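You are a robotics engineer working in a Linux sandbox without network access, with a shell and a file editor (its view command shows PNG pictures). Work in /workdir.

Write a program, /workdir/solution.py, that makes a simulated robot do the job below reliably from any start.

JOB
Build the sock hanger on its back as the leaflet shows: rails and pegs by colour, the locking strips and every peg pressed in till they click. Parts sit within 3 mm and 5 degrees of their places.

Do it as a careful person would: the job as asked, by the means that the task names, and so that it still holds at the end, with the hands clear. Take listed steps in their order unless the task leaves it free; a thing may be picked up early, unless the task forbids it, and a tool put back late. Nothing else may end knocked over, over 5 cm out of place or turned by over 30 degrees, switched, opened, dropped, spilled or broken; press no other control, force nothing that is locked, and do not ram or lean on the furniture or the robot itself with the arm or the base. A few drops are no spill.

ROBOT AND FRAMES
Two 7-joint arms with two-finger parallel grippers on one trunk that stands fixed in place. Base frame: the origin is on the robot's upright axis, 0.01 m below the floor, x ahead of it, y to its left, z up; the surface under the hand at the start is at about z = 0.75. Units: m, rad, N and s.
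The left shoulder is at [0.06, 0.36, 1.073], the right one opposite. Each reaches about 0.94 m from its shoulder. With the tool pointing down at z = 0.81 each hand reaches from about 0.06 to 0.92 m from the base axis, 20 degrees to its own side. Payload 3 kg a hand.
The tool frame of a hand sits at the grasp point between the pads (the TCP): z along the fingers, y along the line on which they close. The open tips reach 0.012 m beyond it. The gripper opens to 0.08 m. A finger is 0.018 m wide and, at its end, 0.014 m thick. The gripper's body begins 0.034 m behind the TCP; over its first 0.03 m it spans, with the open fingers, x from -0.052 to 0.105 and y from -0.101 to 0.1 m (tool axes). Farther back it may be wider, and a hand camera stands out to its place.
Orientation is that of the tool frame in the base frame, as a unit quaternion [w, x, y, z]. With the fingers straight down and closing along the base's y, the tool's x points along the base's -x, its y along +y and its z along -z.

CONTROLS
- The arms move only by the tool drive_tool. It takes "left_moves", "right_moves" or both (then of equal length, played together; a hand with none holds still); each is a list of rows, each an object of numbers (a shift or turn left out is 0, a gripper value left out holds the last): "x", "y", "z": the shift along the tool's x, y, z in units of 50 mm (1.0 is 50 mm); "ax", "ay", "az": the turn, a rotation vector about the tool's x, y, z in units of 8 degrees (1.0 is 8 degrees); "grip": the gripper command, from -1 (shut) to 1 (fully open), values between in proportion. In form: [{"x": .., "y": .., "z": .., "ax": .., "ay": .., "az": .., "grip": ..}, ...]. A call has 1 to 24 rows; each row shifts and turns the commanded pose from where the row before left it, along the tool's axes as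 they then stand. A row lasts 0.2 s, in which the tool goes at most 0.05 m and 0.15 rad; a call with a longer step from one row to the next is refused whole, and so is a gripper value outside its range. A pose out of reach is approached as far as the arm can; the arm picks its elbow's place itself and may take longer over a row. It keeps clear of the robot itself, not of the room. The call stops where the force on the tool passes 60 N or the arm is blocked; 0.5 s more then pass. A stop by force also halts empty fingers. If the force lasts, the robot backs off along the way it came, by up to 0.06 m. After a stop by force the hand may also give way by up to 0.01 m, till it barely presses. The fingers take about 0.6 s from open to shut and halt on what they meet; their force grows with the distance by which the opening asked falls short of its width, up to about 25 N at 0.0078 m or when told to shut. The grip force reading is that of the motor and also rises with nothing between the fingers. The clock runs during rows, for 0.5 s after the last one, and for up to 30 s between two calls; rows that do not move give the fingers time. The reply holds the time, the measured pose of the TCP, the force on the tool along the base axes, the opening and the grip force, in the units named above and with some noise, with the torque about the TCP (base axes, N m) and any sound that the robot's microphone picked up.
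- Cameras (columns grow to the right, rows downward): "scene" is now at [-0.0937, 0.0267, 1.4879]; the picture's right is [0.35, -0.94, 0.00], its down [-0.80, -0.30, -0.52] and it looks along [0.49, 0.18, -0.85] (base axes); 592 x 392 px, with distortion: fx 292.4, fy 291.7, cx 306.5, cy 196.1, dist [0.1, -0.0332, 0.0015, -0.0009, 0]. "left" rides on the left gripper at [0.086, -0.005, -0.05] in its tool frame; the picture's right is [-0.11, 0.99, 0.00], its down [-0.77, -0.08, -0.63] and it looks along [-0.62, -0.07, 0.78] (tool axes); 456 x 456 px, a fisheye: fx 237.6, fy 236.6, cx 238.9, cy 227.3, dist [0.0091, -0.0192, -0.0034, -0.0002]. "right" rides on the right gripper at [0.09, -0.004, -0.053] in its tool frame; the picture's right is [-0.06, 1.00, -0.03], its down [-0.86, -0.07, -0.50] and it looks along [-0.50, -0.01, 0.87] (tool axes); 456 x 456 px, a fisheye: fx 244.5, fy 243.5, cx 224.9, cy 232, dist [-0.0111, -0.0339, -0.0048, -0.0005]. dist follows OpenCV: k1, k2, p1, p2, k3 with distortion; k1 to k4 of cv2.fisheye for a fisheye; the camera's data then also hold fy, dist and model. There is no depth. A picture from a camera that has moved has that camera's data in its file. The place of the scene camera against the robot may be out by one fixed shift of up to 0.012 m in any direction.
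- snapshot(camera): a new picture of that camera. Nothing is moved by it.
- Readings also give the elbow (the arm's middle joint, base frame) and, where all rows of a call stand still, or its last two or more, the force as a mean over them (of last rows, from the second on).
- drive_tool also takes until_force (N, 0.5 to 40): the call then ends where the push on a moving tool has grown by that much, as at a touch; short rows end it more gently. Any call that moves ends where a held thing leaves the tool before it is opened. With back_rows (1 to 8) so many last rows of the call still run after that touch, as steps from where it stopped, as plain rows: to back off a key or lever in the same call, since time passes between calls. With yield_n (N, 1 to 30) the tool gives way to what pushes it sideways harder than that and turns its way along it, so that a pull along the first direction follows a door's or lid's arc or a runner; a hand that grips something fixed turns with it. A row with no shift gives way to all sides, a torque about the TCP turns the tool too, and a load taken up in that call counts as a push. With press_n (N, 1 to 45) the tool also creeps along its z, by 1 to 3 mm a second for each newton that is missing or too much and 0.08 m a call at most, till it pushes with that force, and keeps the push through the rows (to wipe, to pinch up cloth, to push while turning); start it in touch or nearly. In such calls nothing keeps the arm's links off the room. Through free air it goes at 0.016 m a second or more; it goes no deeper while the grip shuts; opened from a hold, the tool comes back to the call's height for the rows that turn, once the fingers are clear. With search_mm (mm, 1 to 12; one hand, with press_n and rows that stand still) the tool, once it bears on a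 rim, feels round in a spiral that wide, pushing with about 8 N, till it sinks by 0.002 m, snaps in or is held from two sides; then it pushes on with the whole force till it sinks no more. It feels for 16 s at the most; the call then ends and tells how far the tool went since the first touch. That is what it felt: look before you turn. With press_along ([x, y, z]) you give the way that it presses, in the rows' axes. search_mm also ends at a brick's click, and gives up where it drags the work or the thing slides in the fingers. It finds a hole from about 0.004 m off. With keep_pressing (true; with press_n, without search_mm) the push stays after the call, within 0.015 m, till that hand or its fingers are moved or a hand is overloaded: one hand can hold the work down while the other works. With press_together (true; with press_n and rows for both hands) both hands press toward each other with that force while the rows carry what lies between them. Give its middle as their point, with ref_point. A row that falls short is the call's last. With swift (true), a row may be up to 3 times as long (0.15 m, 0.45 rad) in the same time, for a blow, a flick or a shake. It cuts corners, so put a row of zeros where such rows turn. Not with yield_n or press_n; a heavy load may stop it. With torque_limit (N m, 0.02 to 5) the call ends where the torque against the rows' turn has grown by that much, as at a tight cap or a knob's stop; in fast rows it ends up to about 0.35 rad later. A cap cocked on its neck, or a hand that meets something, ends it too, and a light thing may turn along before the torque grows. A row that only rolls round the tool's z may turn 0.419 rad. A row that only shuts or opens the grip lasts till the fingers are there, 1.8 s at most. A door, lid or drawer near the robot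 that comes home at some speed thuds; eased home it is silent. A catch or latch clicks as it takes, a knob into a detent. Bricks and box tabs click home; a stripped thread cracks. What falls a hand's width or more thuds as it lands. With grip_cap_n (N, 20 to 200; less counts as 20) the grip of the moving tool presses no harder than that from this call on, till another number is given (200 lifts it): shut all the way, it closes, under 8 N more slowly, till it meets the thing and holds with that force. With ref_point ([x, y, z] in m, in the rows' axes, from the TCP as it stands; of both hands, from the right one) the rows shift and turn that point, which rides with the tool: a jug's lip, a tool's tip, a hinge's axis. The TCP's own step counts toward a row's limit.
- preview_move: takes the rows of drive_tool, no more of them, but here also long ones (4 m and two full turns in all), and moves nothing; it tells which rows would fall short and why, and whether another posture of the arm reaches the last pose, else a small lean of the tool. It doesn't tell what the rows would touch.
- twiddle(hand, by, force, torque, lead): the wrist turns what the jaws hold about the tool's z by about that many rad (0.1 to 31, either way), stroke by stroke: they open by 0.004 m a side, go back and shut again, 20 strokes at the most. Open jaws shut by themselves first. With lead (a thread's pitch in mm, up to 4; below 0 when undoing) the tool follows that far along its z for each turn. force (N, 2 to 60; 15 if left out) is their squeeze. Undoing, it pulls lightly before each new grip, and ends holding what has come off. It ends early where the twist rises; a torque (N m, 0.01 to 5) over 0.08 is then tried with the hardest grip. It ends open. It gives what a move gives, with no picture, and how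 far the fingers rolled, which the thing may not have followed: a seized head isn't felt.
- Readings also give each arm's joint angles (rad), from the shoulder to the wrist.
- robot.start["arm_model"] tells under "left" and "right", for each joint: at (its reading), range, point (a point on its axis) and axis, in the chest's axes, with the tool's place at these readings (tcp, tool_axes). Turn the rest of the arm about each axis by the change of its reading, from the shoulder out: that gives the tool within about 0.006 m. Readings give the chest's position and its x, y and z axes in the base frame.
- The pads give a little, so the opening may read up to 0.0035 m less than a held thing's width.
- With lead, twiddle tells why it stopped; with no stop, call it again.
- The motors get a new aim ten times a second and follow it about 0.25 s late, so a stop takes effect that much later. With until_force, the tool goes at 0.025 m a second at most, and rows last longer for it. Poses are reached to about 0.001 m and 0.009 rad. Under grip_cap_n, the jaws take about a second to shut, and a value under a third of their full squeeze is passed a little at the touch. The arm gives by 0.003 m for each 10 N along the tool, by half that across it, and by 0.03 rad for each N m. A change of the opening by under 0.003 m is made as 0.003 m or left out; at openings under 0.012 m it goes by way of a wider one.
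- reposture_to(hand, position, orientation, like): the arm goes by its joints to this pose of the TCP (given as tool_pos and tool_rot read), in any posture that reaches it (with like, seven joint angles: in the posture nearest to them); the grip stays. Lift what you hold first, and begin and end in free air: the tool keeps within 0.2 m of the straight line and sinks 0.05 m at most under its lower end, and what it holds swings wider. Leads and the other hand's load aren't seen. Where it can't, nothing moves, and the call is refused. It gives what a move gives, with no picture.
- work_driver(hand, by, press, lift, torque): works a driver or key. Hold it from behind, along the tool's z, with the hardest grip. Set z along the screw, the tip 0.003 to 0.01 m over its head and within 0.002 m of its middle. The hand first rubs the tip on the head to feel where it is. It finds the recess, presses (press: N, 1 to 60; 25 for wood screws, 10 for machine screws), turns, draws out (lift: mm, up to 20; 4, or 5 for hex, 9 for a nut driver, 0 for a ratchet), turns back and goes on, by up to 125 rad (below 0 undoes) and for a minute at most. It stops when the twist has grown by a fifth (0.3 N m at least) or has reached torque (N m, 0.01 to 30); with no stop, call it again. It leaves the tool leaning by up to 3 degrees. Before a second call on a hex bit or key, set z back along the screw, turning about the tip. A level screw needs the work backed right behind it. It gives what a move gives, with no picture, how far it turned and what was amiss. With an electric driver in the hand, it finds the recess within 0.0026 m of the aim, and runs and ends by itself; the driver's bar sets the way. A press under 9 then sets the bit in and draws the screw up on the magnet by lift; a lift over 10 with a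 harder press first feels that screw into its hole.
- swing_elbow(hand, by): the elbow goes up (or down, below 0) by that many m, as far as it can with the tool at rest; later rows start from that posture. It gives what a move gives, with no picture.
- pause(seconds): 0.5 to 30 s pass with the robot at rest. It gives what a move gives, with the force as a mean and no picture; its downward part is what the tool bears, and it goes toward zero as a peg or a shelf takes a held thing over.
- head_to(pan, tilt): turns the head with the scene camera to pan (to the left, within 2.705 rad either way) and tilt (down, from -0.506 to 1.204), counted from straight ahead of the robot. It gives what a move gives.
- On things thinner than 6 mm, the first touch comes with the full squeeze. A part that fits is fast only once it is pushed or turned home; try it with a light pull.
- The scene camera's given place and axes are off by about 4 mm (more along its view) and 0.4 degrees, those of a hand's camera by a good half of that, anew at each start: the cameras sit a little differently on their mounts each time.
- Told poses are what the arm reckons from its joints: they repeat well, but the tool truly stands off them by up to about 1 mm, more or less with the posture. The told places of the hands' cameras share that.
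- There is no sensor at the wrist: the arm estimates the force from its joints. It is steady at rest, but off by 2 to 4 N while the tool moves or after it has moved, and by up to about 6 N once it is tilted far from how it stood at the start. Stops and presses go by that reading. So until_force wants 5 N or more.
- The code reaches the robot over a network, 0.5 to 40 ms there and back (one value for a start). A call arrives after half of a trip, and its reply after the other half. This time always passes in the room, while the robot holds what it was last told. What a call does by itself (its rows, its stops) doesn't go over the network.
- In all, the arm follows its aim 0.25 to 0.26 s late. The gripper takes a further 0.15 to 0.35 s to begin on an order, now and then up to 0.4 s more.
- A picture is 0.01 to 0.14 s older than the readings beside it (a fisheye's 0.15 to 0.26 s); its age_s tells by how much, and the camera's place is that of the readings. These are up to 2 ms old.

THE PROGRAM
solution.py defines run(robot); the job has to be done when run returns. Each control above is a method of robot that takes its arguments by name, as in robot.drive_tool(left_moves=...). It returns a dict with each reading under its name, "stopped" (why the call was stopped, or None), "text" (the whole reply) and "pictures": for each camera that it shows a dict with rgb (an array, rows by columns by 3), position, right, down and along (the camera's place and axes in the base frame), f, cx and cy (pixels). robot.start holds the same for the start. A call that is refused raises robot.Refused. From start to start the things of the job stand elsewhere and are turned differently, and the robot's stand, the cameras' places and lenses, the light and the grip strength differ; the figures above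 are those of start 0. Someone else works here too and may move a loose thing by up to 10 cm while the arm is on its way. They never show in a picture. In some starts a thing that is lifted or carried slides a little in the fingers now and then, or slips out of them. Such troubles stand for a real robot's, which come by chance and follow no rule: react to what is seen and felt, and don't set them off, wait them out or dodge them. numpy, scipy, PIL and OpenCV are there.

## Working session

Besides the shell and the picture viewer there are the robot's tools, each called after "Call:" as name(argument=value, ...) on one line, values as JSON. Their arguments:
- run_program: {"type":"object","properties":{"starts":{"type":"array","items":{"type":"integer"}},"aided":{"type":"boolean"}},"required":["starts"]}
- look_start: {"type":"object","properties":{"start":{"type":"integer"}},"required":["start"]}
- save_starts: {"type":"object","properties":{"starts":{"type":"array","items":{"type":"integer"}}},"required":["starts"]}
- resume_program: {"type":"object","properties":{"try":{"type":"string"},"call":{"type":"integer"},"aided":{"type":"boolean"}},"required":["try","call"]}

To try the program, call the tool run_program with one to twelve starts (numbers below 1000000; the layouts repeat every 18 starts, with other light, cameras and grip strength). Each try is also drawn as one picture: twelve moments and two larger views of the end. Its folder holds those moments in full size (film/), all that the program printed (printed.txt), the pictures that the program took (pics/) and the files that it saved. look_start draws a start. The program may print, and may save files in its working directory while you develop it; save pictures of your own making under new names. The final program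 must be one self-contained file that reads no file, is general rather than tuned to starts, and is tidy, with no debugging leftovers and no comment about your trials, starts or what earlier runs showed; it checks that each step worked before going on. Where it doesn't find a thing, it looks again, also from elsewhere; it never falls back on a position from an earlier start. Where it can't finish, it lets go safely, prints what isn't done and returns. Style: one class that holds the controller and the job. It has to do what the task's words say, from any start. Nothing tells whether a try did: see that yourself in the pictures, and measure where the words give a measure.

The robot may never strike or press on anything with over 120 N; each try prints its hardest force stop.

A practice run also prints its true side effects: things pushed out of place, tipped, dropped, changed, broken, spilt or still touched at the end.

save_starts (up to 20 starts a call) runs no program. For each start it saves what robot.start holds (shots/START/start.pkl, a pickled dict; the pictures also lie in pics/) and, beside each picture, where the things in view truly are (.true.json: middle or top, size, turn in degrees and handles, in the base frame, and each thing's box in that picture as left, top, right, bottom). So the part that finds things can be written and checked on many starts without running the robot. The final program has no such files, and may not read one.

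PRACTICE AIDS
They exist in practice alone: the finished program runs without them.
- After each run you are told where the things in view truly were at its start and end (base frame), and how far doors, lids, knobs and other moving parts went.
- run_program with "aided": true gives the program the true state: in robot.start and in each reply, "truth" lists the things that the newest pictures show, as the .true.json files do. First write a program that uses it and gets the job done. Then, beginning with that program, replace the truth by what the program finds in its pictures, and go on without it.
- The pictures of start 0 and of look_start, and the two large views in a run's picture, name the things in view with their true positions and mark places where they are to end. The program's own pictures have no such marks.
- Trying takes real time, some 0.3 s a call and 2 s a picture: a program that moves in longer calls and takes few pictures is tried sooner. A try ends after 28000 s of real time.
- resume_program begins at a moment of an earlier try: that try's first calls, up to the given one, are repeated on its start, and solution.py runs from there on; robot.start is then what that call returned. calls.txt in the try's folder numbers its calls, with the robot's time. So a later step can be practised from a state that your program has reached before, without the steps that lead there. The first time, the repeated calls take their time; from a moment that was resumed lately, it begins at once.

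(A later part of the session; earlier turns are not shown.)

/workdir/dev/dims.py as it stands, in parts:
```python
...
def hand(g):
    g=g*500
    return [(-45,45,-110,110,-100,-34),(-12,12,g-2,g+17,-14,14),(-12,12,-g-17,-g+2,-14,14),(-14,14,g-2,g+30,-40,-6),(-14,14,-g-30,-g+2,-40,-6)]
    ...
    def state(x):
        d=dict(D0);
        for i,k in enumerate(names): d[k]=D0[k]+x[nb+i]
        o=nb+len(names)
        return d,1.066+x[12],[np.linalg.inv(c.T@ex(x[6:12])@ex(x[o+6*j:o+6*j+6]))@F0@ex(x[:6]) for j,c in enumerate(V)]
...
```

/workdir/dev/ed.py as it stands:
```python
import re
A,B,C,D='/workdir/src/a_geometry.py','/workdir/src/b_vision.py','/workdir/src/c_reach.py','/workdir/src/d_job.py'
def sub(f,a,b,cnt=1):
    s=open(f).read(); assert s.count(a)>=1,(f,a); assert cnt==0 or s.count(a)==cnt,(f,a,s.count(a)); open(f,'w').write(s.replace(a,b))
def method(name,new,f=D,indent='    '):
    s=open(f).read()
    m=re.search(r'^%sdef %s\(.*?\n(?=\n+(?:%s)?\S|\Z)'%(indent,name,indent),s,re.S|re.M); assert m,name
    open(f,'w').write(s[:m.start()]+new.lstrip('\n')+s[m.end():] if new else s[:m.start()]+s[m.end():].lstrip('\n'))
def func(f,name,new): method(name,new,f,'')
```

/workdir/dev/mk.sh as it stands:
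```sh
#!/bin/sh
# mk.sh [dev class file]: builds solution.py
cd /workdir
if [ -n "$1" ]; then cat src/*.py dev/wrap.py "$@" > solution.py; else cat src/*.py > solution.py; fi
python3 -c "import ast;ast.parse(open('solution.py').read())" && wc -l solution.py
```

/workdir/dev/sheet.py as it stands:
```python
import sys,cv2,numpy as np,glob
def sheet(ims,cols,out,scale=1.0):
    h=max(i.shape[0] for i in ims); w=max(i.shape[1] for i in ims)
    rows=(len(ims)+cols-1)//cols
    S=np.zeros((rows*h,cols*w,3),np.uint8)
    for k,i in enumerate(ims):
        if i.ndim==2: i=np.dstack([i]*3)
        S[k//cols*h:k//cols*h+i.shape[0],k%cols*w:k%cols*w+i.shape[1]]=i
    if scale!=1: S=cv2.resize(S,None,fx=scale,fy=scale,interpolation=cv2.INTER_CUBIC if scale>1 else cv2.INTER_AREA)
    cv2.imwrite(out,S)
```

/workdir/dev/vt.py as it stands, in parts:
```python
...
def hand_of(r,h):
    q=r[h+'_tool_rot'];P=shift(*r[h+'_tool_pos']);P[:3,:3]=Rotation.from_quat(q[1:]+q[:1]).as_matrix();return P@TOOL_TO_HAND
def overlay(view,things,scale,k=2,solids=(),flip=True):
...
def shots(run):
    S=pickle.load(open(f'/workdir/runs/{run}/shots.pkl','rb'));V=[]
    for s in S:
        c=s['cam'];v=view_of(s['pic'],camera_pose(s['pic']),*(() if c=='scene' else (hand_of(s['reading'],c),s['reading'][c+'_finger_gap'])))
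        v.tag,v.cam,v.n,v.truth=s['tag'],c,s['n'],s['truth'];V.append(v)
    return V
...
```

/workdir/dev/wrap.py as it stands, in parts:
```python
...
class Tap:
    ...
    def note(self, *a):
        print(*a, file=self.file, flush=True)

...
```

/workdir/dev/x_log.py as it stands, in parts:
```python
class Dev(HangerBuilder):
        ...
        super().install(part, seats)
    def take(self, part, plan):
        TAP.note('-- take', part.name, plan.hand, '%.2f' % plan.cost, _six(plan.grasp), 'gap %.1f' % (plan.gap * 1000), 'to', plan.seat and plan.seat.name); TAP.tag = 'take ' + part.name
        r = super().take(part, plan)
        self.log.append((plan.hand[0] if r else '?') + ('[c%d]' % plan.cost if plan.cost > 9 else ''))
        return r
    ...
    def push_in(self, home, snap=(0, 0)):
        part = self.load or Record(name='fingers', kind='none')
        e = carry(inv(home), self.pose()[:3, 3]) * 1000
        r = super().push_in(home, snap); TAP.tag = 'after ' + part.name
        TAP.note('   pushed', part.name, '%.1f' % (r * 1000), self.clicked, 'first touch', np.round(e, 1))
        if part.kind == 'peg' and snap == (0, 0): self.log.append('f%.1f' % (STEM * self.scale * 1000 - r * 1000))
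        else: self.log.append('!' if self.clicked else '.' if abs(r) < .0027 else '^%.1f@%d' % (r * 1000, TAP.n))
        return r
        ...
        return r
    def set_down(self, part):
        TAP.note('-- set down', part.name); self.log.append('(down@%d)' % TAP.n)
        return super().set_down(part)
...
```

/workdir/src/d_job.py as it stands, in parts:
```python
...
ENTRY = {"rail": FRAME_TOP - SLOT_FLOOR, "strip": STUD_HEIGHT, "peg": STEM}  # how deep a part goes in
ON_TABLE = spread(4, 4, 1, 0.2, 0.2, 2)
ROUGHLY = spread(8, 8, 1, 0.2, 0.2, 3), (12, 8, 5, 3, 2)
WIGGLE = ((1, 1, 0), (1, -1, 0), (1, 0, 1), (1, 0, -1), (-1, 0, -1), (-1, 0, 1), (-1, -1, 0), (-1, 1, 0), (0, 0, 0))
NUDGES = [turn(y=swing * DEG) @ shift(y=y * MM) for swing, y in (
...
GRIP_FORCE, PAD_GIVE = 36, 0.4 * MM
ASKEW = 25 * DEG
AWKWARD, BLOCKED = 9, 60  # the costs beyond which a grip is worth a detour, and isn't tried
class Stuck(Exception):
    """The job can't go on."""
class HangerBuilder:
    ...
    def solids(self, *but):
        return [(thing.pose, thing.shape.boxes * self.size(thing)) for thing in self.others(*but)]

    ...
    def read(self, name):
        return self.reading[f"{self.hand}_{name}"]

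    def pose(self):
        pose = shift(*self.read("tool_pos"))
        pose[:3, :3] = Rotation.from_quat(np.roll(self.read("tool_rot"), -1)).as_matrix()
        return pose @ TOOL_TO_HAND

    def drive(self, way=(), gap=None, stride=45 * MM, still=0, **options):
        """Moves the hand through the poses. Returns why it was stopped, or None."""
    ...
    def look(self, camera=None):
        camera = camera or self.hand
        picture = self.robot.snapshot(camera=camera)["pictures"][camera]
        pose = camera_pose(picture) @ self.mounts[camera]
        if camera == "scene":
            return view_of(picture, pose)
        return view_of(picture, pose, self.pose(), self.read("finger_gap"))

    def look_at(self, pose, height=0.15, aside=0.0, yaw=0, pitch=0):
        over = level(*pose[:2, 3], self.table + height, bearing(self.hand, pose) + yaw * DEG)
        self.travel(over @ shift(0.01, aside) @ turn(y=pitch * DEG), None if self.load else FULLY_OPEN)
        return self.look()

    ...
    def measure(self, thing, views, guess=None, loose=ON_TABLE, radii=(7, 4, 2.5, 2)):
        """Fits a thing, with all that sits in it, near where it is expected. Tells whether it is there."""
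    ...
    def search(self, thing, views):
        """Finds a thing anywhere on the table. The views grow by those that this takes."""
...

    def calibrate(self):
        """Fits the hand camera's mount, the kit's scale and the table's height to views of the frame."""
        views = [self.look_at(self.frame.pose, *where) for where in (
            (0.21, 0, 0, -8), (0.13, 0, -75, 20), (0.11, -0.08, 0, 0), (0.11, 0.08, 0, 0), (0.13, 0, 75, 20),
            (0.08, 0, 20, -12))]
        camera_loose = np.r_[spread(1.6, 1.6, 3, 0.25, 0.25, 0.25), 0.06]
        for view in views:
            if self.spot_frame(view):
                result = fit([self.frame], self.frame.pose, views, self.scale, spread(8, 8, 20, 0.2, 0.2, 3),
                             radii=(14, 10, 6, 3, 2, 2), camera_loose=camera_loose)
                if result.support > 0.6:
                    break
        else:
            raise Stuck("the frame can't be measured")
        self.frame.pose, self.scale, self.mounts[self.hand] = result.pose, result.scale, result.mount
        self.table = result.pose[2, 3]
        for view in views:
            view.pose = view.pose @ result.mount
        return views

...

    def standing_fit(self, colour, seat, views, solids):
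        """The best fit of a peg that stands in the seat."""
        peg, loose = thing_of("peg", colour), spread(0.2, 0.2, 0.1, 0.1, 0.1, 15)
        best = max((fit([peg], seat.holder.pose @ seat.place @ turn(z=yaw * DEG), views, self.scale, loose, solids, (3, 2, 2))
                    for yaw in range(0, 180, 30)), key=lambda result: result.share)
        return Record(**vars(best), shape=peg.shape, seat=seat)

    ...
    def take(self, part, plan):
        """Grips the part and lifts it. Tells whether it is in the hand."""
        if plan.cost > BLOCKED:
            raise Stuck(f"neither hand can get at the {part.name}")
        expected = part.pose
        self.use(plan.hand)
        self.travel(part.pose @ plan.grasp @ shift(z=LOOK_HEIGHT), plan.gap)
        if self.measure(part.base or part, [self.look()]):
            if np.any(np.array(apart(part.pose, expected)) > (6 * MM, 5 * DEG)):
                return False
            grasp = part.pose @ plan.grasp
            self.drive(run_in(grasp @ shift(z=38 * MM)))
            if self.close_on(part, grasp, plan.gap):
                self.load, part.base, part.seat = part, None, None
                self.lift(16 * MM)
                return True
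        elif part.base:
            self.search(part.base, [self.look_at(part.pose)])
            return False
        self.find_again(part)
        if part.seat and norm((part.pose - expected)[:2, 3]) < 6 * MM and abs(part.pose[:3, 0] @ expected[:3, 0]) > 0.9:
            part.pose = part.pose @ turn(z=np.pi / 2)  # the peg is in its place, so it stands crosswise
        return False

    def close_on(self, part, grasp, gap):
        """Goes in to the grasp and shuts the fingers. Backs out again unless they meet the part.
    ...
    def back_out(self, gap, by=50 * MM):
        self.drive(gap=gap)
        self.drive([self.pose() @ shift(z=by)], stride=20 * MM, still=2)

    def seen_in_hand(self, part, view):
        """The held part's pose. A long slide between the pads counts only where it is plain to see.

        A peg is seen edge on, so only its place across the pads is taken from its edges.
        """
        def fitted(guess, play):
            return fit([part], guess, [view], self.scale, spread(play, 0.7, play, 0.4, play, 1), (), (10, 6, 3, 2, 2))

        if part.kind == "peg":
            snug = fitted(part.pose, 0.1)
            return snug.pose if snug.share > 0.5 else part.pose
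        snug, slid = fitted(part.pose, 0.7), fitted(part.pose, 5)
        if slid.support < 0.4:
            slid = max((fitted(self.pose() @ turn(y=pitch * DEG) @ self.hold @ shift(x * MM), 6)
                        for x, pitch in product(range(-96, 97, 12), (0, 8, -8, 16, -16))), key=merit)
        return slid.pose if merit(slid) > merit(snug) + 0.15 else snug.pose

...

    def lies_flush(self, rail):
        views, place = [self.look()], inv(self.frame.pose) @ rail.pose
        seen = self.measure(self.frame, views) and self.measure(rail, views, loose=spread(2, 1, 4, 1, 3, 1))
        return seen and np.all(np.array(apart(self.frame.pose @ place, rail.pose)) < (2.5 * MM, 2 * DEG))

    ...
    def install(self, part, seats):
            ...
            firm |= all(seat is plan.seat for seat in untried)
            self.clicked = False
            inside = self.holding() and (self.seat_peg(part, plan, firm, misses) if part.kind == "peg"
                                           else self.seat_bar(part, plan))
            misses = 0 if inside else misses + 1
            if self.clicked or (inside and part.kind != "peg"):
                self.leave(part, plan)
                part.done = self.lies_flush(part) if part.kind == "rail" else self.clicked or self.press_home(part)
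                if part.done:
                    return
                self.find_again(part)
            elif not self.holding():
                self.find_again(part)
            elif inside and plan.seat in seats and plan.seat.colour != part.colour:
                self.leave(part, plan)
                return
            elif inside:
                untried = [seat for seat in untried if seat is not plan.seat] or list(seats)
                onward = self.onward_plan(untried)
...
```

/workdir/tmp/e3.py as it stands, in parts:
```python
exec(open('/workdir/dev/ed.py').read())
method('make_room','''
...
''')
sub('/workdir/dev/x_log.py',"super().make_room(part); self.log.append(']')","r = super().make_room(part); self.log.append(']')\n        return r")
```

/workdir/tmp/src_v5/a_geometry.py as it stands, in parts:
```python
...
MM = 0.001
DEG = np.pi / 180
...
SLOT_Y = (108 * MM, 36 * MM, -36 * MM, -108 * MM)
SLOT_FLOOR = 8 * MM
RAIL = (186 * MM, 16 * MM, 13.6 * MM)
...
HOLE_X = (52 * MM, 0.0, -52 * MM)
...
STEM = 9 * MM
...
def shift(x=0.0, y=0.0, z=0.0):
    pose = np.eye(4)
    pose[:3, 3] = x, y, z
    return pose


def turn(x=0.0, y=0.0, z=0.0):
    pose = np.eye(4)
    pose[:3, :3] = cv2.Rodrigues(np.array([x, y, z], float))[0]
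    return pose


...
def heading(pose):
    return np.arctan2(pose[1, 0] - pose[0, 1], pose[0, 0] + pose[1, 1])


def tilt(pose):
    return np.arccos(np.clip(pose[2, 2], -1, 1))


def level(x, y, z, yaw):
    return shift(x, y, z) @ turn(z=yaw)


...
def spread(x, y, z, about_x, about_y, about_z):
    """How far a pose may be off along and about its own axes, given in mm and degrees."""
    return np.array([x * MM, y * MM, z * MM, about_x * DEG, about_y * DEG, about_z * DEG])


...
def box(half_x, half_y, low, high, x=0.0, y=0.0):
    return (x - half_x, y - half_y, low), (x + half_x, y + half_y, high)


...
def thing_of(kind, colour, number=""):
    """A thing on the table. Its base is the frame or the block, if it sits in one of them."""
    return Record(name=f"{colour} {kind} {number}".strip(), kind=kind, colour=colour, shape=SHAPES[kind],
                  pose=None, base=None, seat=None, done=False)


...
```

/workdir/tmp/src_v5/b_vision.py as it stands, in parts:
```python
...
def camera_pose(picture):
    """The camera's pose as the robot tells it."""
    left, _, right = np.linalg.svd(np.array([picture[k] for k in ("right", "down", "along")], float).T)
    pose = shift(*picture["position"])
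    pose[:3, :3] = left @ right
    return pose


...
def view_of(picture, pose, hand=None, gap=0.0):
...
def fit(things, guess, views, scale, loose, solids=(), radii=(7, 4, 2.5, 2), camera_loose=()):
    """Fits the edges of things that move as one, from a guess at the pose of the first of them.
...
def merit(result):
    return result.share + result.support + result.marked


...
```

```bash
cd /workdir && python3 - <<'E'
import pickle
for r,I in (('023_start71',(47,48,49,50,52)),('024_start55',(61,62,63,64)),('025_start68',(72,73,74,75,76))):
    S=pickle.load(open(f'/workdir/runs/{r}/shots.pkl','rb'))
    for i in I:
        if i<len(S): s=S[i];print(r,i,s['n'],s['tag'],[(t['name'][0],t['centre'],t['tilt']) for t in s['truth'] if t['tilt']>1])
E
tail -n2 runs/025_start68/printed.txt | cut -c1-400
```

```text
023_start71 47 204 take blue peg 4 [('b', [0.456, 0.107, 0.791], 6)]
023_start71 48 210 line blue peg 4 [('b', [0.456, 0.107, 0.791], 6)]
023_start71 49 219 line blue peg 4 [('b', [0.457, 0.106, 0.791], 5)]
023_start71 50 226 take blue peg 3 [('b', [0.458, 0.106, 0.791], 5)]
023_start71 52 243 take yellow peg 11 [('b', [0.457, 0.106, 0.791], 4)]
024_start55 61 330 take yellow peg 2 [('y', [0.558, 0.104, 0.797], 6)]
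024_start55 62 336 line yellow peg 2 [('y', [0.558, 0.104, 0.797], 6)]
024_start55 63 355 line yellow peg 2 [('y', [0.558, 0.104, 0.797], 4)]
024_start55 64 371 line yellow peg 2 [('y', [0.514, 0.074, 0.847], 4), ('y', [0.56, 0.106, 0.797], 3)]
025_start68 72 431 line pink peg 11 [('p', [0.634, 0.161, 0.848], 4)]
025_start68 73 444 take pink peg 5 [('p', [0.635, 0.135, 0.797], 5)]
025_start68 74 450 line pink peg 5 [('p', [0.635, 0.135, 0.797], 4)]
025_start68 75 474 after pink peg 5 [('p', [0.634, 0.135, 0.797], 3)]
The sock hanger is built.
s1.011 G35  yRl. gRl. bRl. pRl. oSl! oSl! bPls-3.s-2.s-3! bPls-2.s-3! bPl! yPl.{slid@264 -1 3 t0}! yPl! yPl! gPl! gPr.l{slid@368 0 4 t0}! gPl{slid@392 1 4 t0}! pPl! pPl{slid@424 3 1 t4}.! pP{kick@448 z-17 t0}ls18f-17.0! tilts 3,
```

```bash
cd /workdir && cat > tmp/st.py <<'E'
import re,glob,sys,collections
import numpy as np
H=collections.Counter()
for f in sorted(glob.glob('/workdir/runs/%s/trace.txt'%sys.argv[1])):
    T=[];F=0
    for l in open(f):
        if 'snapshot' in l: T=[];F=0
        m=re.search(r'true-believed \[(.*?)\] tilt (\S+) / (\S+)',l)
        if m: T.append((np.array(m[1].split(),float),float(m[2]),float(m[3])))
        m=re.match(r'(\d+) drive.* F \[(.*?)\]',l)
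        if m: n=m[1];F=max(F,float(m[2].split(',')[2]))
        if re.search(r'pushed \w+ peg \d+ \S+ True',l) and T:
            H[T[-1][1]]+=1
            if T[-1][1]>=4: print(f[14:25],n,'F%d'%F,'tilts',''.join('%d '%t[1] for t in T),'e0',T[1][0] if len(T)>1 else '','e1',T[-1][0])
print(sorted(H.items()))
E
python3 tmp/st.py "02[2-9]_*" | cut -c1-170
```

```text
023_start71 200 F7 tilts 5 6 6 6 6 6 6  e0 [ 3.7 -0.3  0.7] e1 [ 3.7 -0.6  0.4]
023_start71 373 F2 tilts 6 6 6  e0 [ 4.7 -0.6 -0.2] e1 [ 4.9 -0.6 -0.2]
024_start55 326 F11 tilts 7 7 7 7 7 7 7  e0 [-4.4  0.1 -1.5] e1 [-4.2 -0.2 -1.5]
024_start55 419 F14 tilts 4 4 5 5 4 4 4 5 5 4 5 5 4 4 4  e0 [-0.1  0.7 -0.8] e1 [-1.   0.5 -0.7]
024_start55 537 F14 tilts 6 6 6 6 6 6 6 6  e0 [1.4 0.3 0.6] e1 [ 0.7 -0.3  0.4]
024_start59 443 F18 tilts 1 1 1 1 1 1 1 4 4 4 4 4 4 4 4 4  e0 [-1.4 -0.  -0.3] e1 [-0.6  0.5 -2.1]
024_start62 658 F9 tilts 4 5 4 5 4 4  e0 [ 0.4 -0.4  1.3] e1 [-0.  -0.7  1.8]
024_start62 681 F16 tilts 1 0 1 1 0 0 0 3 3 4 4 3 4  e0 [-0.5  0.7  1.8] e1 [0.8 0.7 1.3]
024_start62 801 F14 tilts 1 1 0 1 1 1 1 3 4 4  e0 [-0.5 -0.7  1.2] e1 [-0.2 -0.2  0.8]
024_start62 905 F19 tilts 0 1 1 0 1 0 0 0 4 4 4 4 4 4 4 4  e0 [ 0.2 -0.7  1.3] e1 [-0.6 -0.3  1.8]
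025_start68 440 F16 tilts 4 4 4 4 4 4 4 4 5  e0 [-2.7  0.4  1.2] e1 [-1.9  0.5  1.3]
029_start78 643 F43 tilts 12 12 13 12 12 13 12 12 13 13 13 13 13 7 7  e0 [ 7.3 -0.2  2.5] e1 [ 6.3 -0.6  9.3]
[(0.0, 111), (1.0, 56), (2.0, 11), (3.0, 12), (4.0, 6), (5.0, 1), (6.0, 3), (7.0, 2)]
```

```bash
cd /workdir && cat > tmp/e4.py <<'E'
exec(open('/workdir/dev/ed.py').read())
sub(D,'''WIGGLE = (''','''UPRIGHT = [(0, 0)], spread(0.2, 0.2, 0.1, 0.1, 0.1, 15), (3, 2, 2)  # a peg's leans to try, its play, search radii
LEANING = ([(0, 0), (0, 8), (0, -8), (0, 16), (0, -16), (11, 0), (-11, 0)],
           spread(0.5, 0.5, 0.5, 5, 5, 8), (8, 5, 3, 2, 2))
WIGGLE = (''')
method('standing_fit','''
    def standing_fit(self, colour, seat, views, solids, posture=UPRIGHT, yaws=range(0, 180, 30)):
        """The best fit of a peg that stands in the seat."""
        peg, (leans, loose, radii) = thing_of("peg", colour), posture
        guesses = [seat.holder.pose @ seat.place @ turn(z=yaw * DEG) @ turn(x * DEG, y * DEG)
                   for yaw, (x, y) in product(yaws, leans)]
        best = max((fit([peg], guess, views, self.scale, loose, solids, radii) for guess in guesses),
                   key=lambda result: result.share - tilt(result.pose))
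        return Record(**vars(best), shape=peg.shape, seat=seat)
''')
method('calibrate','''
    def calibrate(self):
        """Fits the hand camera's mount, the kit's scale and the table's height to views of the frame."""
        camera_loose = np.r_[spread(1.6, 1.6, 3, 0.25, 0.25, 0.25), 0.06]
        for needed in (0.72, 0.6, 0.5):
            views = [self.look_at(self.frame.pose, *where) for where in CALIBRATION_VIEWS]
            for _ in filter(self.spot_frame, views):
                result = fit([self.frame], self.frame.pose, views, self.scale, spread(8, 8, 20, 0.2, 0.2, 3),
                             radii=(14, 10, 6, 3, 2, 2), camera_loose=camera_loose)
                if result.support > needed:
                    self.frame.pose, self.table = result.pose, result.pose[2, 3]
                    self.scale, self.mounts[self.hand] = result.scale, result.mount
                    for view in views:
                        view.pose = view.pose @ result.mount
                    return views
        raise Stuck("the frame can't be measured")
''')
sub(D,'''ON_TABLE = ''','''CALIBRATION_VIEWS = ((0.21, 0, 0, -8), (0.13, 0, -75, 20), (0.11, -0.08, 0, 0),  # height, aside, yaw and pitch
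                     (0.11, 0.08, 0, 0), (0.13, 0, 75, 20), (0.08, 0, 20, -12))
ON_TABLE = ''')
sub(D,'''        if self.measure(part.base or part, [self.look()]):
            if np.any(''','''        if self.inspect(part):
            if np.any(''')
sub(D,'''    def take(self, part, plan):''','''    def inspect(self, part):
        """Measures the part under the hand. A peg counts as upright in its hole unless it plainly leans."""
        views = [self.look()]
        there = self.measure(part.base or part, views)
        if there and part.seat:
            upright = part.seat.holder.pose @ part.seat.place
            yaw = heading(part.pose) - heading(upright)
            seen = self.standing_fit(part.colour, part.seat, views, self.solids(part), LEANING, [yaw / DEG])
            part.pose = seen.pose if seen.share > 0.55 and tilt(seen.pose) > ASLANT else upright @ turn(z=yaw)
        return there

    def take(self, part, plan):''')
sub(D,'''ASKEW = 25 * DEG''','''ASLANT, ASKEW = 3 * DEG, 25 * DEG  # the lean that is too much in a hole, and in the hand''')
sub(D,'''    def lies_flush(self, rail):''','''    def straighten(self, peg):
        """Rights a peg that has clicked in aslant."""
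        place, grasp, gap = inv(self.frame.pose) @ peg.pose, inv(self.hold), self.read("finger_gap")
        for _ in range(3):
            if not (self.inspect(peg) and tilt(peg.pose) > ASLANT and self.close_on(peg, peg.pose @ grasp, gap)):
                break
            self.clicked = False
            self.push_in(self.frame.pose @ place @ grasp)
            self.back_out(gap)
        peg.pose = self.frame.pose @ place

    def lies_flush(self, rail):''')
sub(D,'''                if part.done:
                    return
''','''                if part.kind == "peg":
                    self.straighten(part)
                if part.done:
                    return
''')
sub('/workdir/dev/x_log.py','''    def set_down(self, part):''','''    def standing_fit(self, colour, seat, views, solids, posture=UPRIGHT, yaws=range(0, 180, 30)):
        r = super().standing_fit(colour, seat, views, solids, posture, yaws)
        if len(yaws) == 1:
            T = [t['tilt'] for t in TAP.shots[-1]['truth'] or [] if 'peg' in t['name'] and norm(np.array(t['centre'])[:2] - r.pose[:2, 3]) < 0.02]
            TAP.note('   stance %.1f share %.2f true' % (tilt(r.pose) / DEG, r.share), T)
            if tilt(r.pose) > 2.5 * DEG or r.share < 0.55 or sum(T) > 2: self.log.append('/%.1f:%s%s' % (tilt(r.pose) / DEG, '%d' % T[0] if T else '', ' sh%.2f' % r.share if r.share < .6 else ''))
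        return r
    def set_down(self, part):''')
E
python3 tmp/e4.py; grep -h "fit white frame 1 v 6" runs/02[0-9]_*/trace.txt | sed -E 's/.*sup ([0-9.]+).*/\1/' | sort -n | head -12 | tr '\n' ' '; cat > tmp/x_slant.py <<'E'


_Logged = Dev


class Dev(_Logged):
    """Presses pegs in aslant."""
    slants = [7, -7, 4, -4, 9, -9, 0, 5, -5, 6, -6, 8]
    def install(self, part, seats):
        self.slant = self.slants.pop(0) * DEG if part.kind == 'peg' and self.slants else 0
        super().install(part, seats)
    def press(self, home, snap=(0, 0)):
        if self.load and snap != (0, 0):
            home = home @ self.hold @ shift(z=3 * MM) @ turn(y=self.slant) @ shift(z=-3 * MM) @ inv(self.hold)
        return super().press(home, snap)
E
sh dev/mk.sh dev/x_log.py tmp/x_slant.py
```

```text
0.83 0.84 0.85 0.86 0.87 0.87 0.87 0.87 0.88 0.88 0.88 0.89 1706 solution.py
```

Call:
run_program(starts=[81,82], aided=true)

```text
start 81: the program ran to its end; ended at 914 s after 616 calls; force stops 0; side effects: none; picture: runs/030_start81/film.png
truly, at the start (base frame, m): hanger frame middle [0.519, -0.018, 0.761], turned -90.0 degrees; blue rail middle [0.484, 0.348, 0.755], turned 116.0 degrees; yellow rail middle [0.63, 0.428, 0.755], turned 93.0 degrees; green rail middle [0.546, 0.185, 0.755], turned 97.0 degrees; pink rail middle [0.674, -0.019, 0.755], turned -180.0 degrees; blue swivel peg middle [0.683, -0.347, 0.789], turned -14.0 degrees; blue swivel peg middle [0.51, -0.314, 0.789], turned -152.0 degrees; blue swivel peg middle [0.607, -0.418, 0.789], turned 17.0 degrees; yellow swivel peg middle [0.645, -0.382, 0.789], turned -132.0 degrees; yellow swivel peg middle [0.581, -0.313, 0.789], turned -94.0 degrees; yellow swivel peg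 middle [0.548, -0.279, 0.789], turned 22.0 degrees; green swivel peg middle [0.543, -0.349, 0.789], turned -110.0 degrees; green swivel peg middle [0.575, -0.383, 0.789], turned -26.0 degrees; green swivel peg middle [0.651, -0.312, 0.789], turned -51.0 degrees; pink swivel peg middle [0.586, -0.243, 0.789], turned -146.0 degrees; pink swivel peg middle [0.619, -0.278, 0.789], turned -44.0 degrees
truly, at the end (base frame, m): hanger frame middle [0.535, -0.018, 0.761], turned -90.0 degrees; blue rail middle [0.534, 0.084, 0.762], turned 90.0 degrees; yellow rail middle [0.535, 0.016, 0.762], turned 90.0 degrees; green rail middle [0.535, -0.052, 0.762], turned 90.0 degrees; pink rail middle [0.535, -0.121, 0.762], turned -90.0 degrees; blue swivel peg middle [0.583, 0.084, 0.795], turned -90.0 degrees; blue swivel peg middle [0.534, 0.084, 0.794], turned -90.0 degrees; blue swivel peg middle [0.485, 0.084, 0.795], turned 91.0 degrees; yellow swivel peg middle [0.584, 0.017, 0.795], turned -90.0 degrees; yellow swivel peg middle [0.535, 0.016, 0.794], turned -89.0 degrees; yellow swivel peg middle [0.485, 0.016, 0.795], turned 90.0 degrees; green swivel peg middle [0.585, -0.051, 0.794], turned -90.0 degrees; green swivel peg middle [0.536, -0.052, 0.794], turned -90.0 degrees; green swivel peg middle [0.485, -0.052, 0.794], turned -90.0 degrees; pink swivel peg middle [0.486, -0.121, 0.794], turned -89.0 degrees; pink swivel peg middle [0.537, -0.121, 0.794], turned -90.0 degrees
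The sock hanger is built.
s0.944 G39  yRl. gRl<OUT@75>(LOST@75)(face 0 t0 z-0)lw. bRl. pRl. oSl! oSl! bPr.s-2.s-3!/5.9:7 sh0.59. bPr!/4.4:7./1.2:3 bPr!/2.1:3 yPr.!/4.1:4. yP{kick@329 z-15 t0}rs18f-14.6{slid@355 2 4 t8}!/5.0:7./3.3:2./3.1:6. yPr{slid@408 -3 6 t7}!/6.4:7. gPrs-3..s-2! gPrs-2.!/0.7:5 gPrs-3!/2.0:5 sh0.55 pPrs-2!/7.2:. pPr.s-3!/5.2:6. pPr{slid@610 -2 6 t5}!/2.6:4 sh0.60 tilts 2,2,4,

start 82: the program ran to its end; ended at 683 s after 402 calls; force stops 0; side effects: sa yellow peg0 on the floor; sa frame hangs over the edge; picture: runs/030_start82/film.png
truly, at the start (base frame, m): hanger frame middle [0.597, 0.147, 0.745], turned -71.0 degrees; blue rail middle [0.527, 0.451, 0.739], turned -84.0 degrees; yellow rail middle [0.695, 0.55, 0.739], turned -171.0 degrees; green rail middle [0.554, 0.317, 0.739], turned 98.0 degrees; pink rail middle [0.632, 0.378, 0.739], turned -99.0 degrees; blue swivel peg middle [0.519, -0.25, 0.773], turned -171.0 degrees; blue swivel peg middle [0.518, -0.203, 0.773], turned -59.0 degrees; blue swivel peg middle [0.568, -0.154, 0.773], turned 169.0 degrees; yellow swivel peg middle [0.462, -0.11, 0.773], turned -75.0 degrees; yellow swivel peg middle [0.571, -0.248, 0.773], turned 16.0 degrees; yellow swivel peg middle [0.515, -0.108, 0.773], turned -82.0 degrees; green swivel peg middle [0.516, -0.155, 0.773], turned -17.0 degrees; green swivel peg middle [0.567, -0.106, 0.773], turned -66.0 degrees; green swivel peg middle [0.467, -0.252, 0.773], turned 169.0 degrees; pink swivel peg middle [0.464, -0.157, 0.773], turned 98.0 degrees; pink swivel peg middle [0.465, -0.204, 0.773], turned -145.0 degrees
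truly, at the end (base frame, m): hanger frame middle [0.461, -0.029, 0.756], turned -37.0 degrees; blue rail middle [0.38, 0.033, 0.752], turned -37.0 degrees; yellow rail middle [0.434, -0.008, 0.756], turned -37.0 degrees; green rail middle [0.488, -0.049, 0.759], turned 143.0 degrees; pink rail middle [0.542, -0.091, 0.763], turned -37.0 degrees; blue swivel peg middle [0.349, -0.004, 0.786], turned -37.0 degrees; blue swivel peg middle [0.379, 0.036, 0.784], turned -37.0 degrees; blue swivel peg middle [0.409, 0.075, 0.782], turned -37.0 degrees; yellow swivel peg middle [0.39, 0.27, -0.001], turned 163.0 degrees; yellow swivel peg middle [0.434, -0.006, 0.787], turned 142.0 degrees; yellow swivel peg middle [0.467, -0.115, 0.773], turned -70.0 degrees; green swivel peg middle [0.464, -0.202, 0.757], turned -4.0 degrees; green swivel peg middle [0.522, -0.094, 0.774], turned -37.0 degrees; green swivel peg middle [0.451, -0.266, 0.773], turned -178.0 degrees; pink swivel peg middle [0.428, -0.174, 0.773], turned 111.0 degrees; pink swivel peg middle [0.439, -0.22, 0.773], turned -133.0 degrees
Stopped: the white frame is nowhere to be seen. Not put in: yellow peg, yellow peg, green peg, green peg, green peg, pink peg, pink peg, pink peg.
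s0.945 G35  gRl. bRl. pRlw. yRlw. oSl.P! oSlww(h 1 4 p-2).P! bPls-4.s-3.s-3!/5.0:7 sh0.58. bPl.!/5.4:7. bP{kick@280 z0 t3}l! yPr.!/4.7:4. yPr./6.9:8?/4.6:8{kick@377 z2 t8}l(search white frame@382)(down@395)<thud, thud, thud@399> tilts 4,4,4,4,4,4,4,4,91,2,93,18,
```

```bash
cd /workdir && python3 dev/tr.py 030_start82 334 50 | grep -v "fit yellow peg" | cut -c1-150
```

```text
334 r 2 594.8 176.8 788.8 y 18.4 L-0.5 0.1 F [0.3 -3.3 14.8] g11.6 30.8 
335 r 2 595.0 176.9 788.9 y 18.4 L-0.5 0.1 F [1.2 -1.3 -0.4] g11.6 31.3 
 pushed fingers 0.1 False first touch [3.3 0.8 0.3]
336 r 1 595.0 176.8 789.0 y 18.4 L-0.5 0.1 F [1.3 -1.4 -0.6] g19.4 0.0 
337 r 5 594.8 177.4 839.1 y 18.4 L-0.5 0.1 F [0.2 0.0 -1.0] g19.4 0.0 
338 snapshot right #66 after fingers
 fit white frame 11 v 1 at [604.3 144.8 733.2] 18.3 d [-0.14 -0.11 0.67 0.01 0.02 -0.03] sup 0.80 share 0.87 n 690
 stance 0.5 share 0.79 true [0]
== yellow peg 4
-- take yellow peg 4 right 1.29 [0. 0. 44.13 0. 0. 0.] gap 17.3 to yellow rail -0.052000000000000005 0
339 r 13 464.6 -110.8 832.7 y 16.2 L0.4 0.1 F [0.7 -1.1 -0.3] g16.3 0.1 
340 snapshot right #67 take yellow peg 4
 fit wood block 9 v 1 at [516.7 -179.2 733.4] 1.6 d [-0.71 0.41 0.9 -0.08 0.1 -0.01] sup 0.85 share 0.94 n 139
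 stance 0.1 share 1.00 true [0]
341 r 2 462.9 -109.9 821.2 y 16.2 L-0.3 -0.3 F [-0.1 -0.6 -1.1] g16.3 0.1 
342 r 1 uf12 462.6 -109.8 783.9 y 15.7 L-0.2 0.3 F [0.3 -0.6 0.1] g16.3 0.1 
343 r 1 {'grip_cap_n': 36} 462.6 -109.8 783.9 y 15.7 L-0.2 0.3 F [0.3 -0.6 0.3] g11.6 31.7 
344 r 3 462.8 -109.6 799.6 y 15.7 L-0.2 0.3 F [0.4 -0.4 0.1] g11.6 30.9  | [-1. -0.1 -0.7] t0/0.2
345 r 13 539.4 185.0 840.0 y 18.3 L-0.1 0.4 F [0.2 -0.7 -2.2] g11.6 31.1  | [-0.5 0.1 -0.1] t0/0.1
346 snapshot right #68 line yellow peg 4
 fit white frame 11 v 1 at [604.4 144.6 733.4] 18.2 d [-0.01 -0.14 0.92 -0.08 -0.02 -0.04] sup 0.86 share 0.91 n 582
 fit yellow rail 1 v 1 at [593.8 176.1 739.7] 18.2 d [-0.61 -0.17 -0. 0. -0. 0.] sup 0.66 share 0.76 n 61
 hold changed [0.02 0.67 0.04 -0.02 0.01 0.19]
 swing -1.0
347 r 7 552.4 162.5 824.9 y 17.7 L-0.6 9.4 F [-0.5 -1.7 -1.4] g11.6 30.9  | [0.1 -0.6 -0.2] t9/9.2
348 r 2 uf7 553.4 162.7 796.5 y 18.1 L-0.7 9.5 F [1.5 -1.1 0.5] g11.6 31.3 STOP  | [-1. -0.5 0.1] t9/9.3
349 r 2 553.8 162.6 796.2 y 17.7 L-0.2 9.4 F [1.6 -1.8 4.3] g11.6 31.2  | [-0.3 -0.7 -0.5] t9/9.2
350 r 2 553.8 163.3 795.7 y 18.0 L-0.6 9.5 F [0.7 -2.8 7.6] g11.6 30.8  | [-0.3 -0.3 -0.] t9/9.3
351 r 2 554.0 163.0 795.2 y 18.1 L-0.4 9.4 F [0.7 -0.9 11.0] g11.6 31.0  | [-0.6 -0.9 -0.6] t9/9.1
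352 r 2 554.0 163.0 794.9 y 17.5 L-0.4 9.6 F [1.5 -1.0 14.9] g11.6 31.2  | [-0.6 -1. -0.3] t10/9.3
353 r 2 553.8 162.8 794.7 y 17.9 L-0.2 9.3 F [2.4 -0.8 17.1] g11.6 31.7  | [-0.4 -0.9 -0.] t9/9.1
354 r 2 553.7 163.2 793.5 y 17.9 L-0.6 9.3 F [4.1 0.8 18.8] g11.6 31.2  | [-0.4 -1.2 -0.8] t9/9.0
355 r 2 553.7 163.3 793.2 y 18.2 L-0.6 9.4 F [2.7 0.1 23.5] g11.6 31.1  | [-0.1 -0.3 -0.5] t9/9.2
356 r 2 553.9 163.0 792.8 y 17.7 L-0.4 9.5 F [2.0 0.6 26.9] g11.6 31.0  | [-0.6 -1. -0.2] t10/9.2
357 r 2 553.9 163.0 792.4 y 18.1 L-0.2 9.4 F [3.1 0.1 30.3] g11.6 31.2  | [-0.6 -1. 0.2] t10/9.2
358 r 2 554.1 162.9 792.1 y 17.9 L-0.4 9.5 F [2.6 1.1 33.5] g11.6 31.7  | [-0.7 -0.8 -0.5] t10/9.2
359 r 2 554.0 163.0 791.9 y 17.9 L-0.4 9.2 F [3.2 0.8 37.1] g11.6 31.2  | [-0.7 -0.9 -0.3] t10/9.0
360 r 2 554.0 162.8 791.7 y 17.9 L-0.3 9.0 F [4.5 1.7 39.8] g11.6 31.2  | [-0.7 -0.8 -0.1] t10/8.7
361 r 2 553.5 162.7 789.7 y 17.8 L-0.6 9.3 F [4.4 1.2 42.2] g11.6 31.6  | [-1.1 -0.5 -0.1] t10/9.0
362 r 2 553.5 162.7 789.5 y 18.1 L-0.6 9.3 F [0.9 -1.3 46.9] g11.6 30.7  | [-1.1 -0.4 0.1] t10/9.1
363 r 2 553.4 162.8 789.2 y 18.0 L-0.6 9.4 F [2.0 -1.7 50.0] g11.6 30.9  | [-1.1 -0.6 0.4] t10/9.2
364 r 6 553.4 162.7 789.4 y 17.9 L-0.6 9.3 F [1.4 -0.1 3.5] g11.6 30.6  | [-1. -0.5 0.2] t9/9.0
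 pushed yellow peg 4 1.0 False first touch [-1.3 0.1 8.2]
365 r 1 553.1 162.3 788.8 y 17.9 L-0.6 9.3 F [1.7 -0.6 0.0] g19.4 0.1 
366 r 5 561.1 165.4 838.2 y 17.9 L-0.6 9.3 F [0.2 -1.5 -1.6] g19.4 0.0 
-- take yellow peg 4 left 0.92 [0. 0. 44.13 0. 0. 0.] gap 29.3 to yellow rail 0.052000000000000005 0
367 r 24 289.5 -668.1 1028.2 y -55.2 L-0.9 0.3 F [0.2 0.3 -0.7] g19.4 0.1 J [-0.6 -0.5 -0.3 2.6 -0.2 1.0 0.2] 
368 r 7 254.4 -776.9 1044.8 y -65.1 L-0.0 0.3 F [-0.6 0.0 -1.2] g19.4 0.1 J [-0.7 -0.3 -0.5 2.4 -0.1 1.0 0.1] 
369 l 23 547.3 162.1 838.8 y 18.1 L-0.4 -0.1 F [-1.2 -1.7 0.6] g29.2 0.1 
370 snapshot left #69 take yellow peg 4
 fit white frame 12 v 1 at [604.9 144.7 732.4] 18.6 d [0.54 -0.11 -0.08 -0.15 -0.12 0.37] sup 0.78 share 0.84 n 572
 stance 6.9 share 0.81 true [8]
-- take yellow peg 4 left 1.33 [0. 0. 44.63 -6.28 0. 179.89] gap 29.3 to yellow rail 0.052000000000000005 0
371 l 24 553.9 164.1 842.2 y -150.4 L0.8 -3.2 F [-0.4 1.4 -3.0] g29.2 0.1 
372 l 6 555.0 164.3 839.1 y -164.7 L1.2 -2.8 F [-1.0 0.2 -0.3] g29.2 0.0 
373 snapshot left #70 take yellow peg 4
 fit white frame 12 v 1 at [604.9 145.1 733.] 18.6 d [0.13 0.37 0.49 0.05 0.02 0.] sup 0.50 share 0.72 n 626
 stance 4.6 share 0.72 true [8]
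374 l 2 550.9 163.1 826.5 y -162.6 L0.8 -1.0 F [-0.3 0.4 -0.7] g29.2 0.1 
375 l 1 uf12 551.2 162.7 788.8 y -162.2 L0.3 -0.4 F [0.6 0.1 -1.3] g29.2 0.1 
376 l 1 {'grip_cap_n': 36} 551.2 162.6 788.9 y -162.1 L0.3 -0.4 F [0.5 0.3 -1.1] g11.6 31.2 
377 l 3 550.7 162.2 805.0 y -162.2 L0.3 -0.4 F [0.3 -0.5 -5.8] g11.6 31.3  | [0.4 0.1 2.1] t8/4.6
378 l 24 630.0 214.5 840.8 y 10.7 L-0.9 4.1 F [-0.5 -2.1 -4.9] g11.6 30.7 
379 l 5 633.4 216.7 838.3 y 18.3 L-0.7 4.4 F [-1.6 0.3 -5.8] g11.6 31.0  | [0.9 0.4 1.8] t3/0.7
380 snapshot left #71 line yellow peg 4
 fit white frame 11 v 1 at [605.1 144.1 732.2] 17.6 d [-0.17 -0.95 -0.32 0.01 -0.01 -1.] sup 0.01 share 0.01 n 653
381 l 11 614.2 141.5 932.5 y -21.4 L0.1 0.1 F [-0.5 -1.0 -5.6] g11.6 31.0 J [0.1 0.3 0.3 2.0 -0.1 0.8 0.1]  | [-0.2 1. 1.5] t7/4.1
382 snapshot left #72 line yellow peg 4
-- search white frame
383 l 6 614.5 141.2 952.6 y -21.4 L-0.1 0.1 F [-0.5 0.2 -4.3] g11.6 31.2 J [0.1 0.3 0.3 2.0 -0.1 0.8 0.1]  | [0.2 0.8 1.5] t7/4.1
```

```bash
cd /workdir && cat > tmp/ck0.py <<'E'
exec(open('/workdir/dev/vt.py').read())
import re
C=[]
for d in sorted(glob.glob('/workdir/runs/'+sys.argv[1])):
    run=d.split('/')[-1]
    S=pickle.load(open(d+'/shots.pkl','rb'));st=pickle.load(open(d+'/state.pkl','rb'));scale=st['scale']
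    L=open(d+'/trace.txt').read().split('\n')
    for i,l in enumerate(L):
        m=re.match(r'\d+ snapshot (left|right) #(\d+)',l)
        if m: k=int(m[2]);fr=re.search(r'fit white frame.* at \[(.*?)\] (\S+)',L[i+1])
        m=re.search(r'fit (\w+) peg 1 v 1 at \[(.*?)\] (\S+)',l)
        if m: col,at,yaw=m[1],np.array(m[2].split(),float)*MM,float(m[3])*DEG
        if 'stance' in l and fr:
            F=level(*np.array(fr[1].split(),float)[:2]*MM,st['table'],float(fr[2])*DEG)
            pose=min((F@shift(x*scale,y*scale,(SLOT_FLOOR+RAIL[2]-STEM)*scale) for x in HOLE_X for y in SLOT_Y),key=lambda p:norm(p[:3,3]-at))
            s=S[k];c=s['cam'];H=hand_of(s['reading'],c)
            T=[t for t in s['truth'] if 'peg' in t['name'] and norm(np.array(t['centre'])[:2]-pose[:2,3])<.02]
            if T: C.append((run,k,col,s['pic'],camera_pose(s['pic'])@st['mounts'][c],H,s['reading'][c+'_finger_gap'],pose,scale,T[0],s['truth']))
print(len(C));pickle.dump(C,open('/workdir/tmp/checks.pkl','wb'))
E
python3 tmp/ck0.py "030_*"; cat > tmp/ck1.py <<'E'
exec(open('/workdir/dev/vt.py').read())
C=pickle.load(open('/workdir/tmp/%s.pkl'%sys.argv[1],'rb'));R=[];ims=[]
for run,i,col,pic,cam,H,gap,pose,scale,T,TT in C:
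    v=view_of(pic,cam,H,gap);peg=thing_of('peg',col)
    solids=[(level(*t['centre'][:2],pose[2,3],(t['yaw']+90)*DEG),peg.shape.boxes*scale) for t in TT if 'peg' in t['name'] and t is not T]+[(pose,np.array([box(.03,.008,0,STEM*scale)]))]
    rs=[fit([peg],pose@turn(x=x*DEG,y=y*DEG),[v],scale,LEANING[1],solids,LEANING[2]) for x,y in LEANING[0]]
    a=max(rs,key=lambda r:r.share-tilt(r.pose));b=max(rs,key=lambda r:merit(r)-tilt(r.pose))
    R.append((T['tilt'],tilt(a.pose)/DEG,tilt(b.pose)/DEG,b.share,b.support))
    if sys.argv[1]=='checks' or abs(R[-1][2]-T['tilt'])>2.5: print(run[-2:],i,col[0],np.array(R[-1]))
    if abs(R[-1][2]-T['tilt'])>1.8 and len(ims)<6: ims.append(overlay(v,[(peg,b.pose)],scale,3,solids)[400:1000,450:900])
R=np.array(R);print(np.percentile(R[:,1:3]-R[:,:1],[0,5,50,95,100],axis=0).T)
if ims: sheet(ims,3,'/workdir/tmp/a.png',.8)
E
python3 tmp/ck1.py takes; python3 tmp/ck1.py checks | paste - -
```

```text
27
55 48 b [0.   4.53 4.53 0.85 0.51]
55 51 b [0.   3.28 3.28 0.9  0.5 ]
55 53 b [0.   2.88 2.67 0.91 0.49]
57 62 g [0.   2.43 3.7  0.91 0.57]
58 71 p [0.   1.57 3.8  0.83 0.81]
61 56 b [0.   4.31 3.83 0.85 0.51]
61 71 g [0.   3.22 3.22 0.77 0.39]
61 83 p [0.   3.23 3.23 0.83 0.51]
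58 44 b [0.   0.64 2.96 0.84 0.73]
77 61 y [0.   3.12 3.12 0.77 0.31]
77 79 y [0.   1.67 4.51 0.72 0.35]
[[0.02 0.11 0.6  2.12 4.53]
 [0.06 0.15 0.65 2.84 4.53]]
81 52 b [7.   4.4  4.45 0.58 0.08]	81 53 b [1.   0.5  0.5  0.58 0.  ]
81 56 b [7.   4.1  4.1  0.79 0.49]	81 57 b [3.   1.28 1.42 0.74 0.5 ]
81 60 b [3.   1.23 1.43 0.74 0.29]	81 64 y [4.   4.46 4.46 0.69 0.43]
81 65 y [0.   2.66 2.67 0.69 0.42]	81 68 y [7.   4.77 4.77 0.94 0.93]
81 69 y [2.   0.44 0.91 0.63 0.49]	81 70 y [6.   2.78 2.89 0.66 0.39]
81 73 y [7.   6.97 6.97 0.7  0.5 ]	81 74 y [0.   2.15 2.15 0.7  0.38]
81 79 g [1.   1.83 1.83 0.74 0.5 ]	81 83 g [5.   0.72 0.72 0.55 0.01]
81 86 g [5.   1.86 1.86 0.58 0.08]	81 94 p [6.   6.95 2.57 0.57 0.01]
81 95 p [0.   0.44 0.53 0.62 0.01]	81 98 p [4.   3.17 3.26 0.61 0.01]
82 52 b [7.   4.93 5.22 0.58 0.11]	82 53 b [1.   3.71 3.71 0.69 0.  ]
82 57 b [7.   6.57 6.57 0.88 0.73]	82 58 b [1.   1.66 0.55 0.74 0.49]
82 61 b [2.   0.98 0.98 0.84 0.81]	82 65 y [4.   4.87 7.94 0.79 0.49]
82 66 y [0.   0.28 0.43 0.76 0.5 ]	82 69 y [8.   6.4  6.4  0.8  0.46]
82 70 y [8.   4.31 4.31 0.66 0.61]	[[-4.28 -3.55 -0.83  2.51  2.71]
 [-4.28 -3.61 -1.02  2.7   3.94]]	
```

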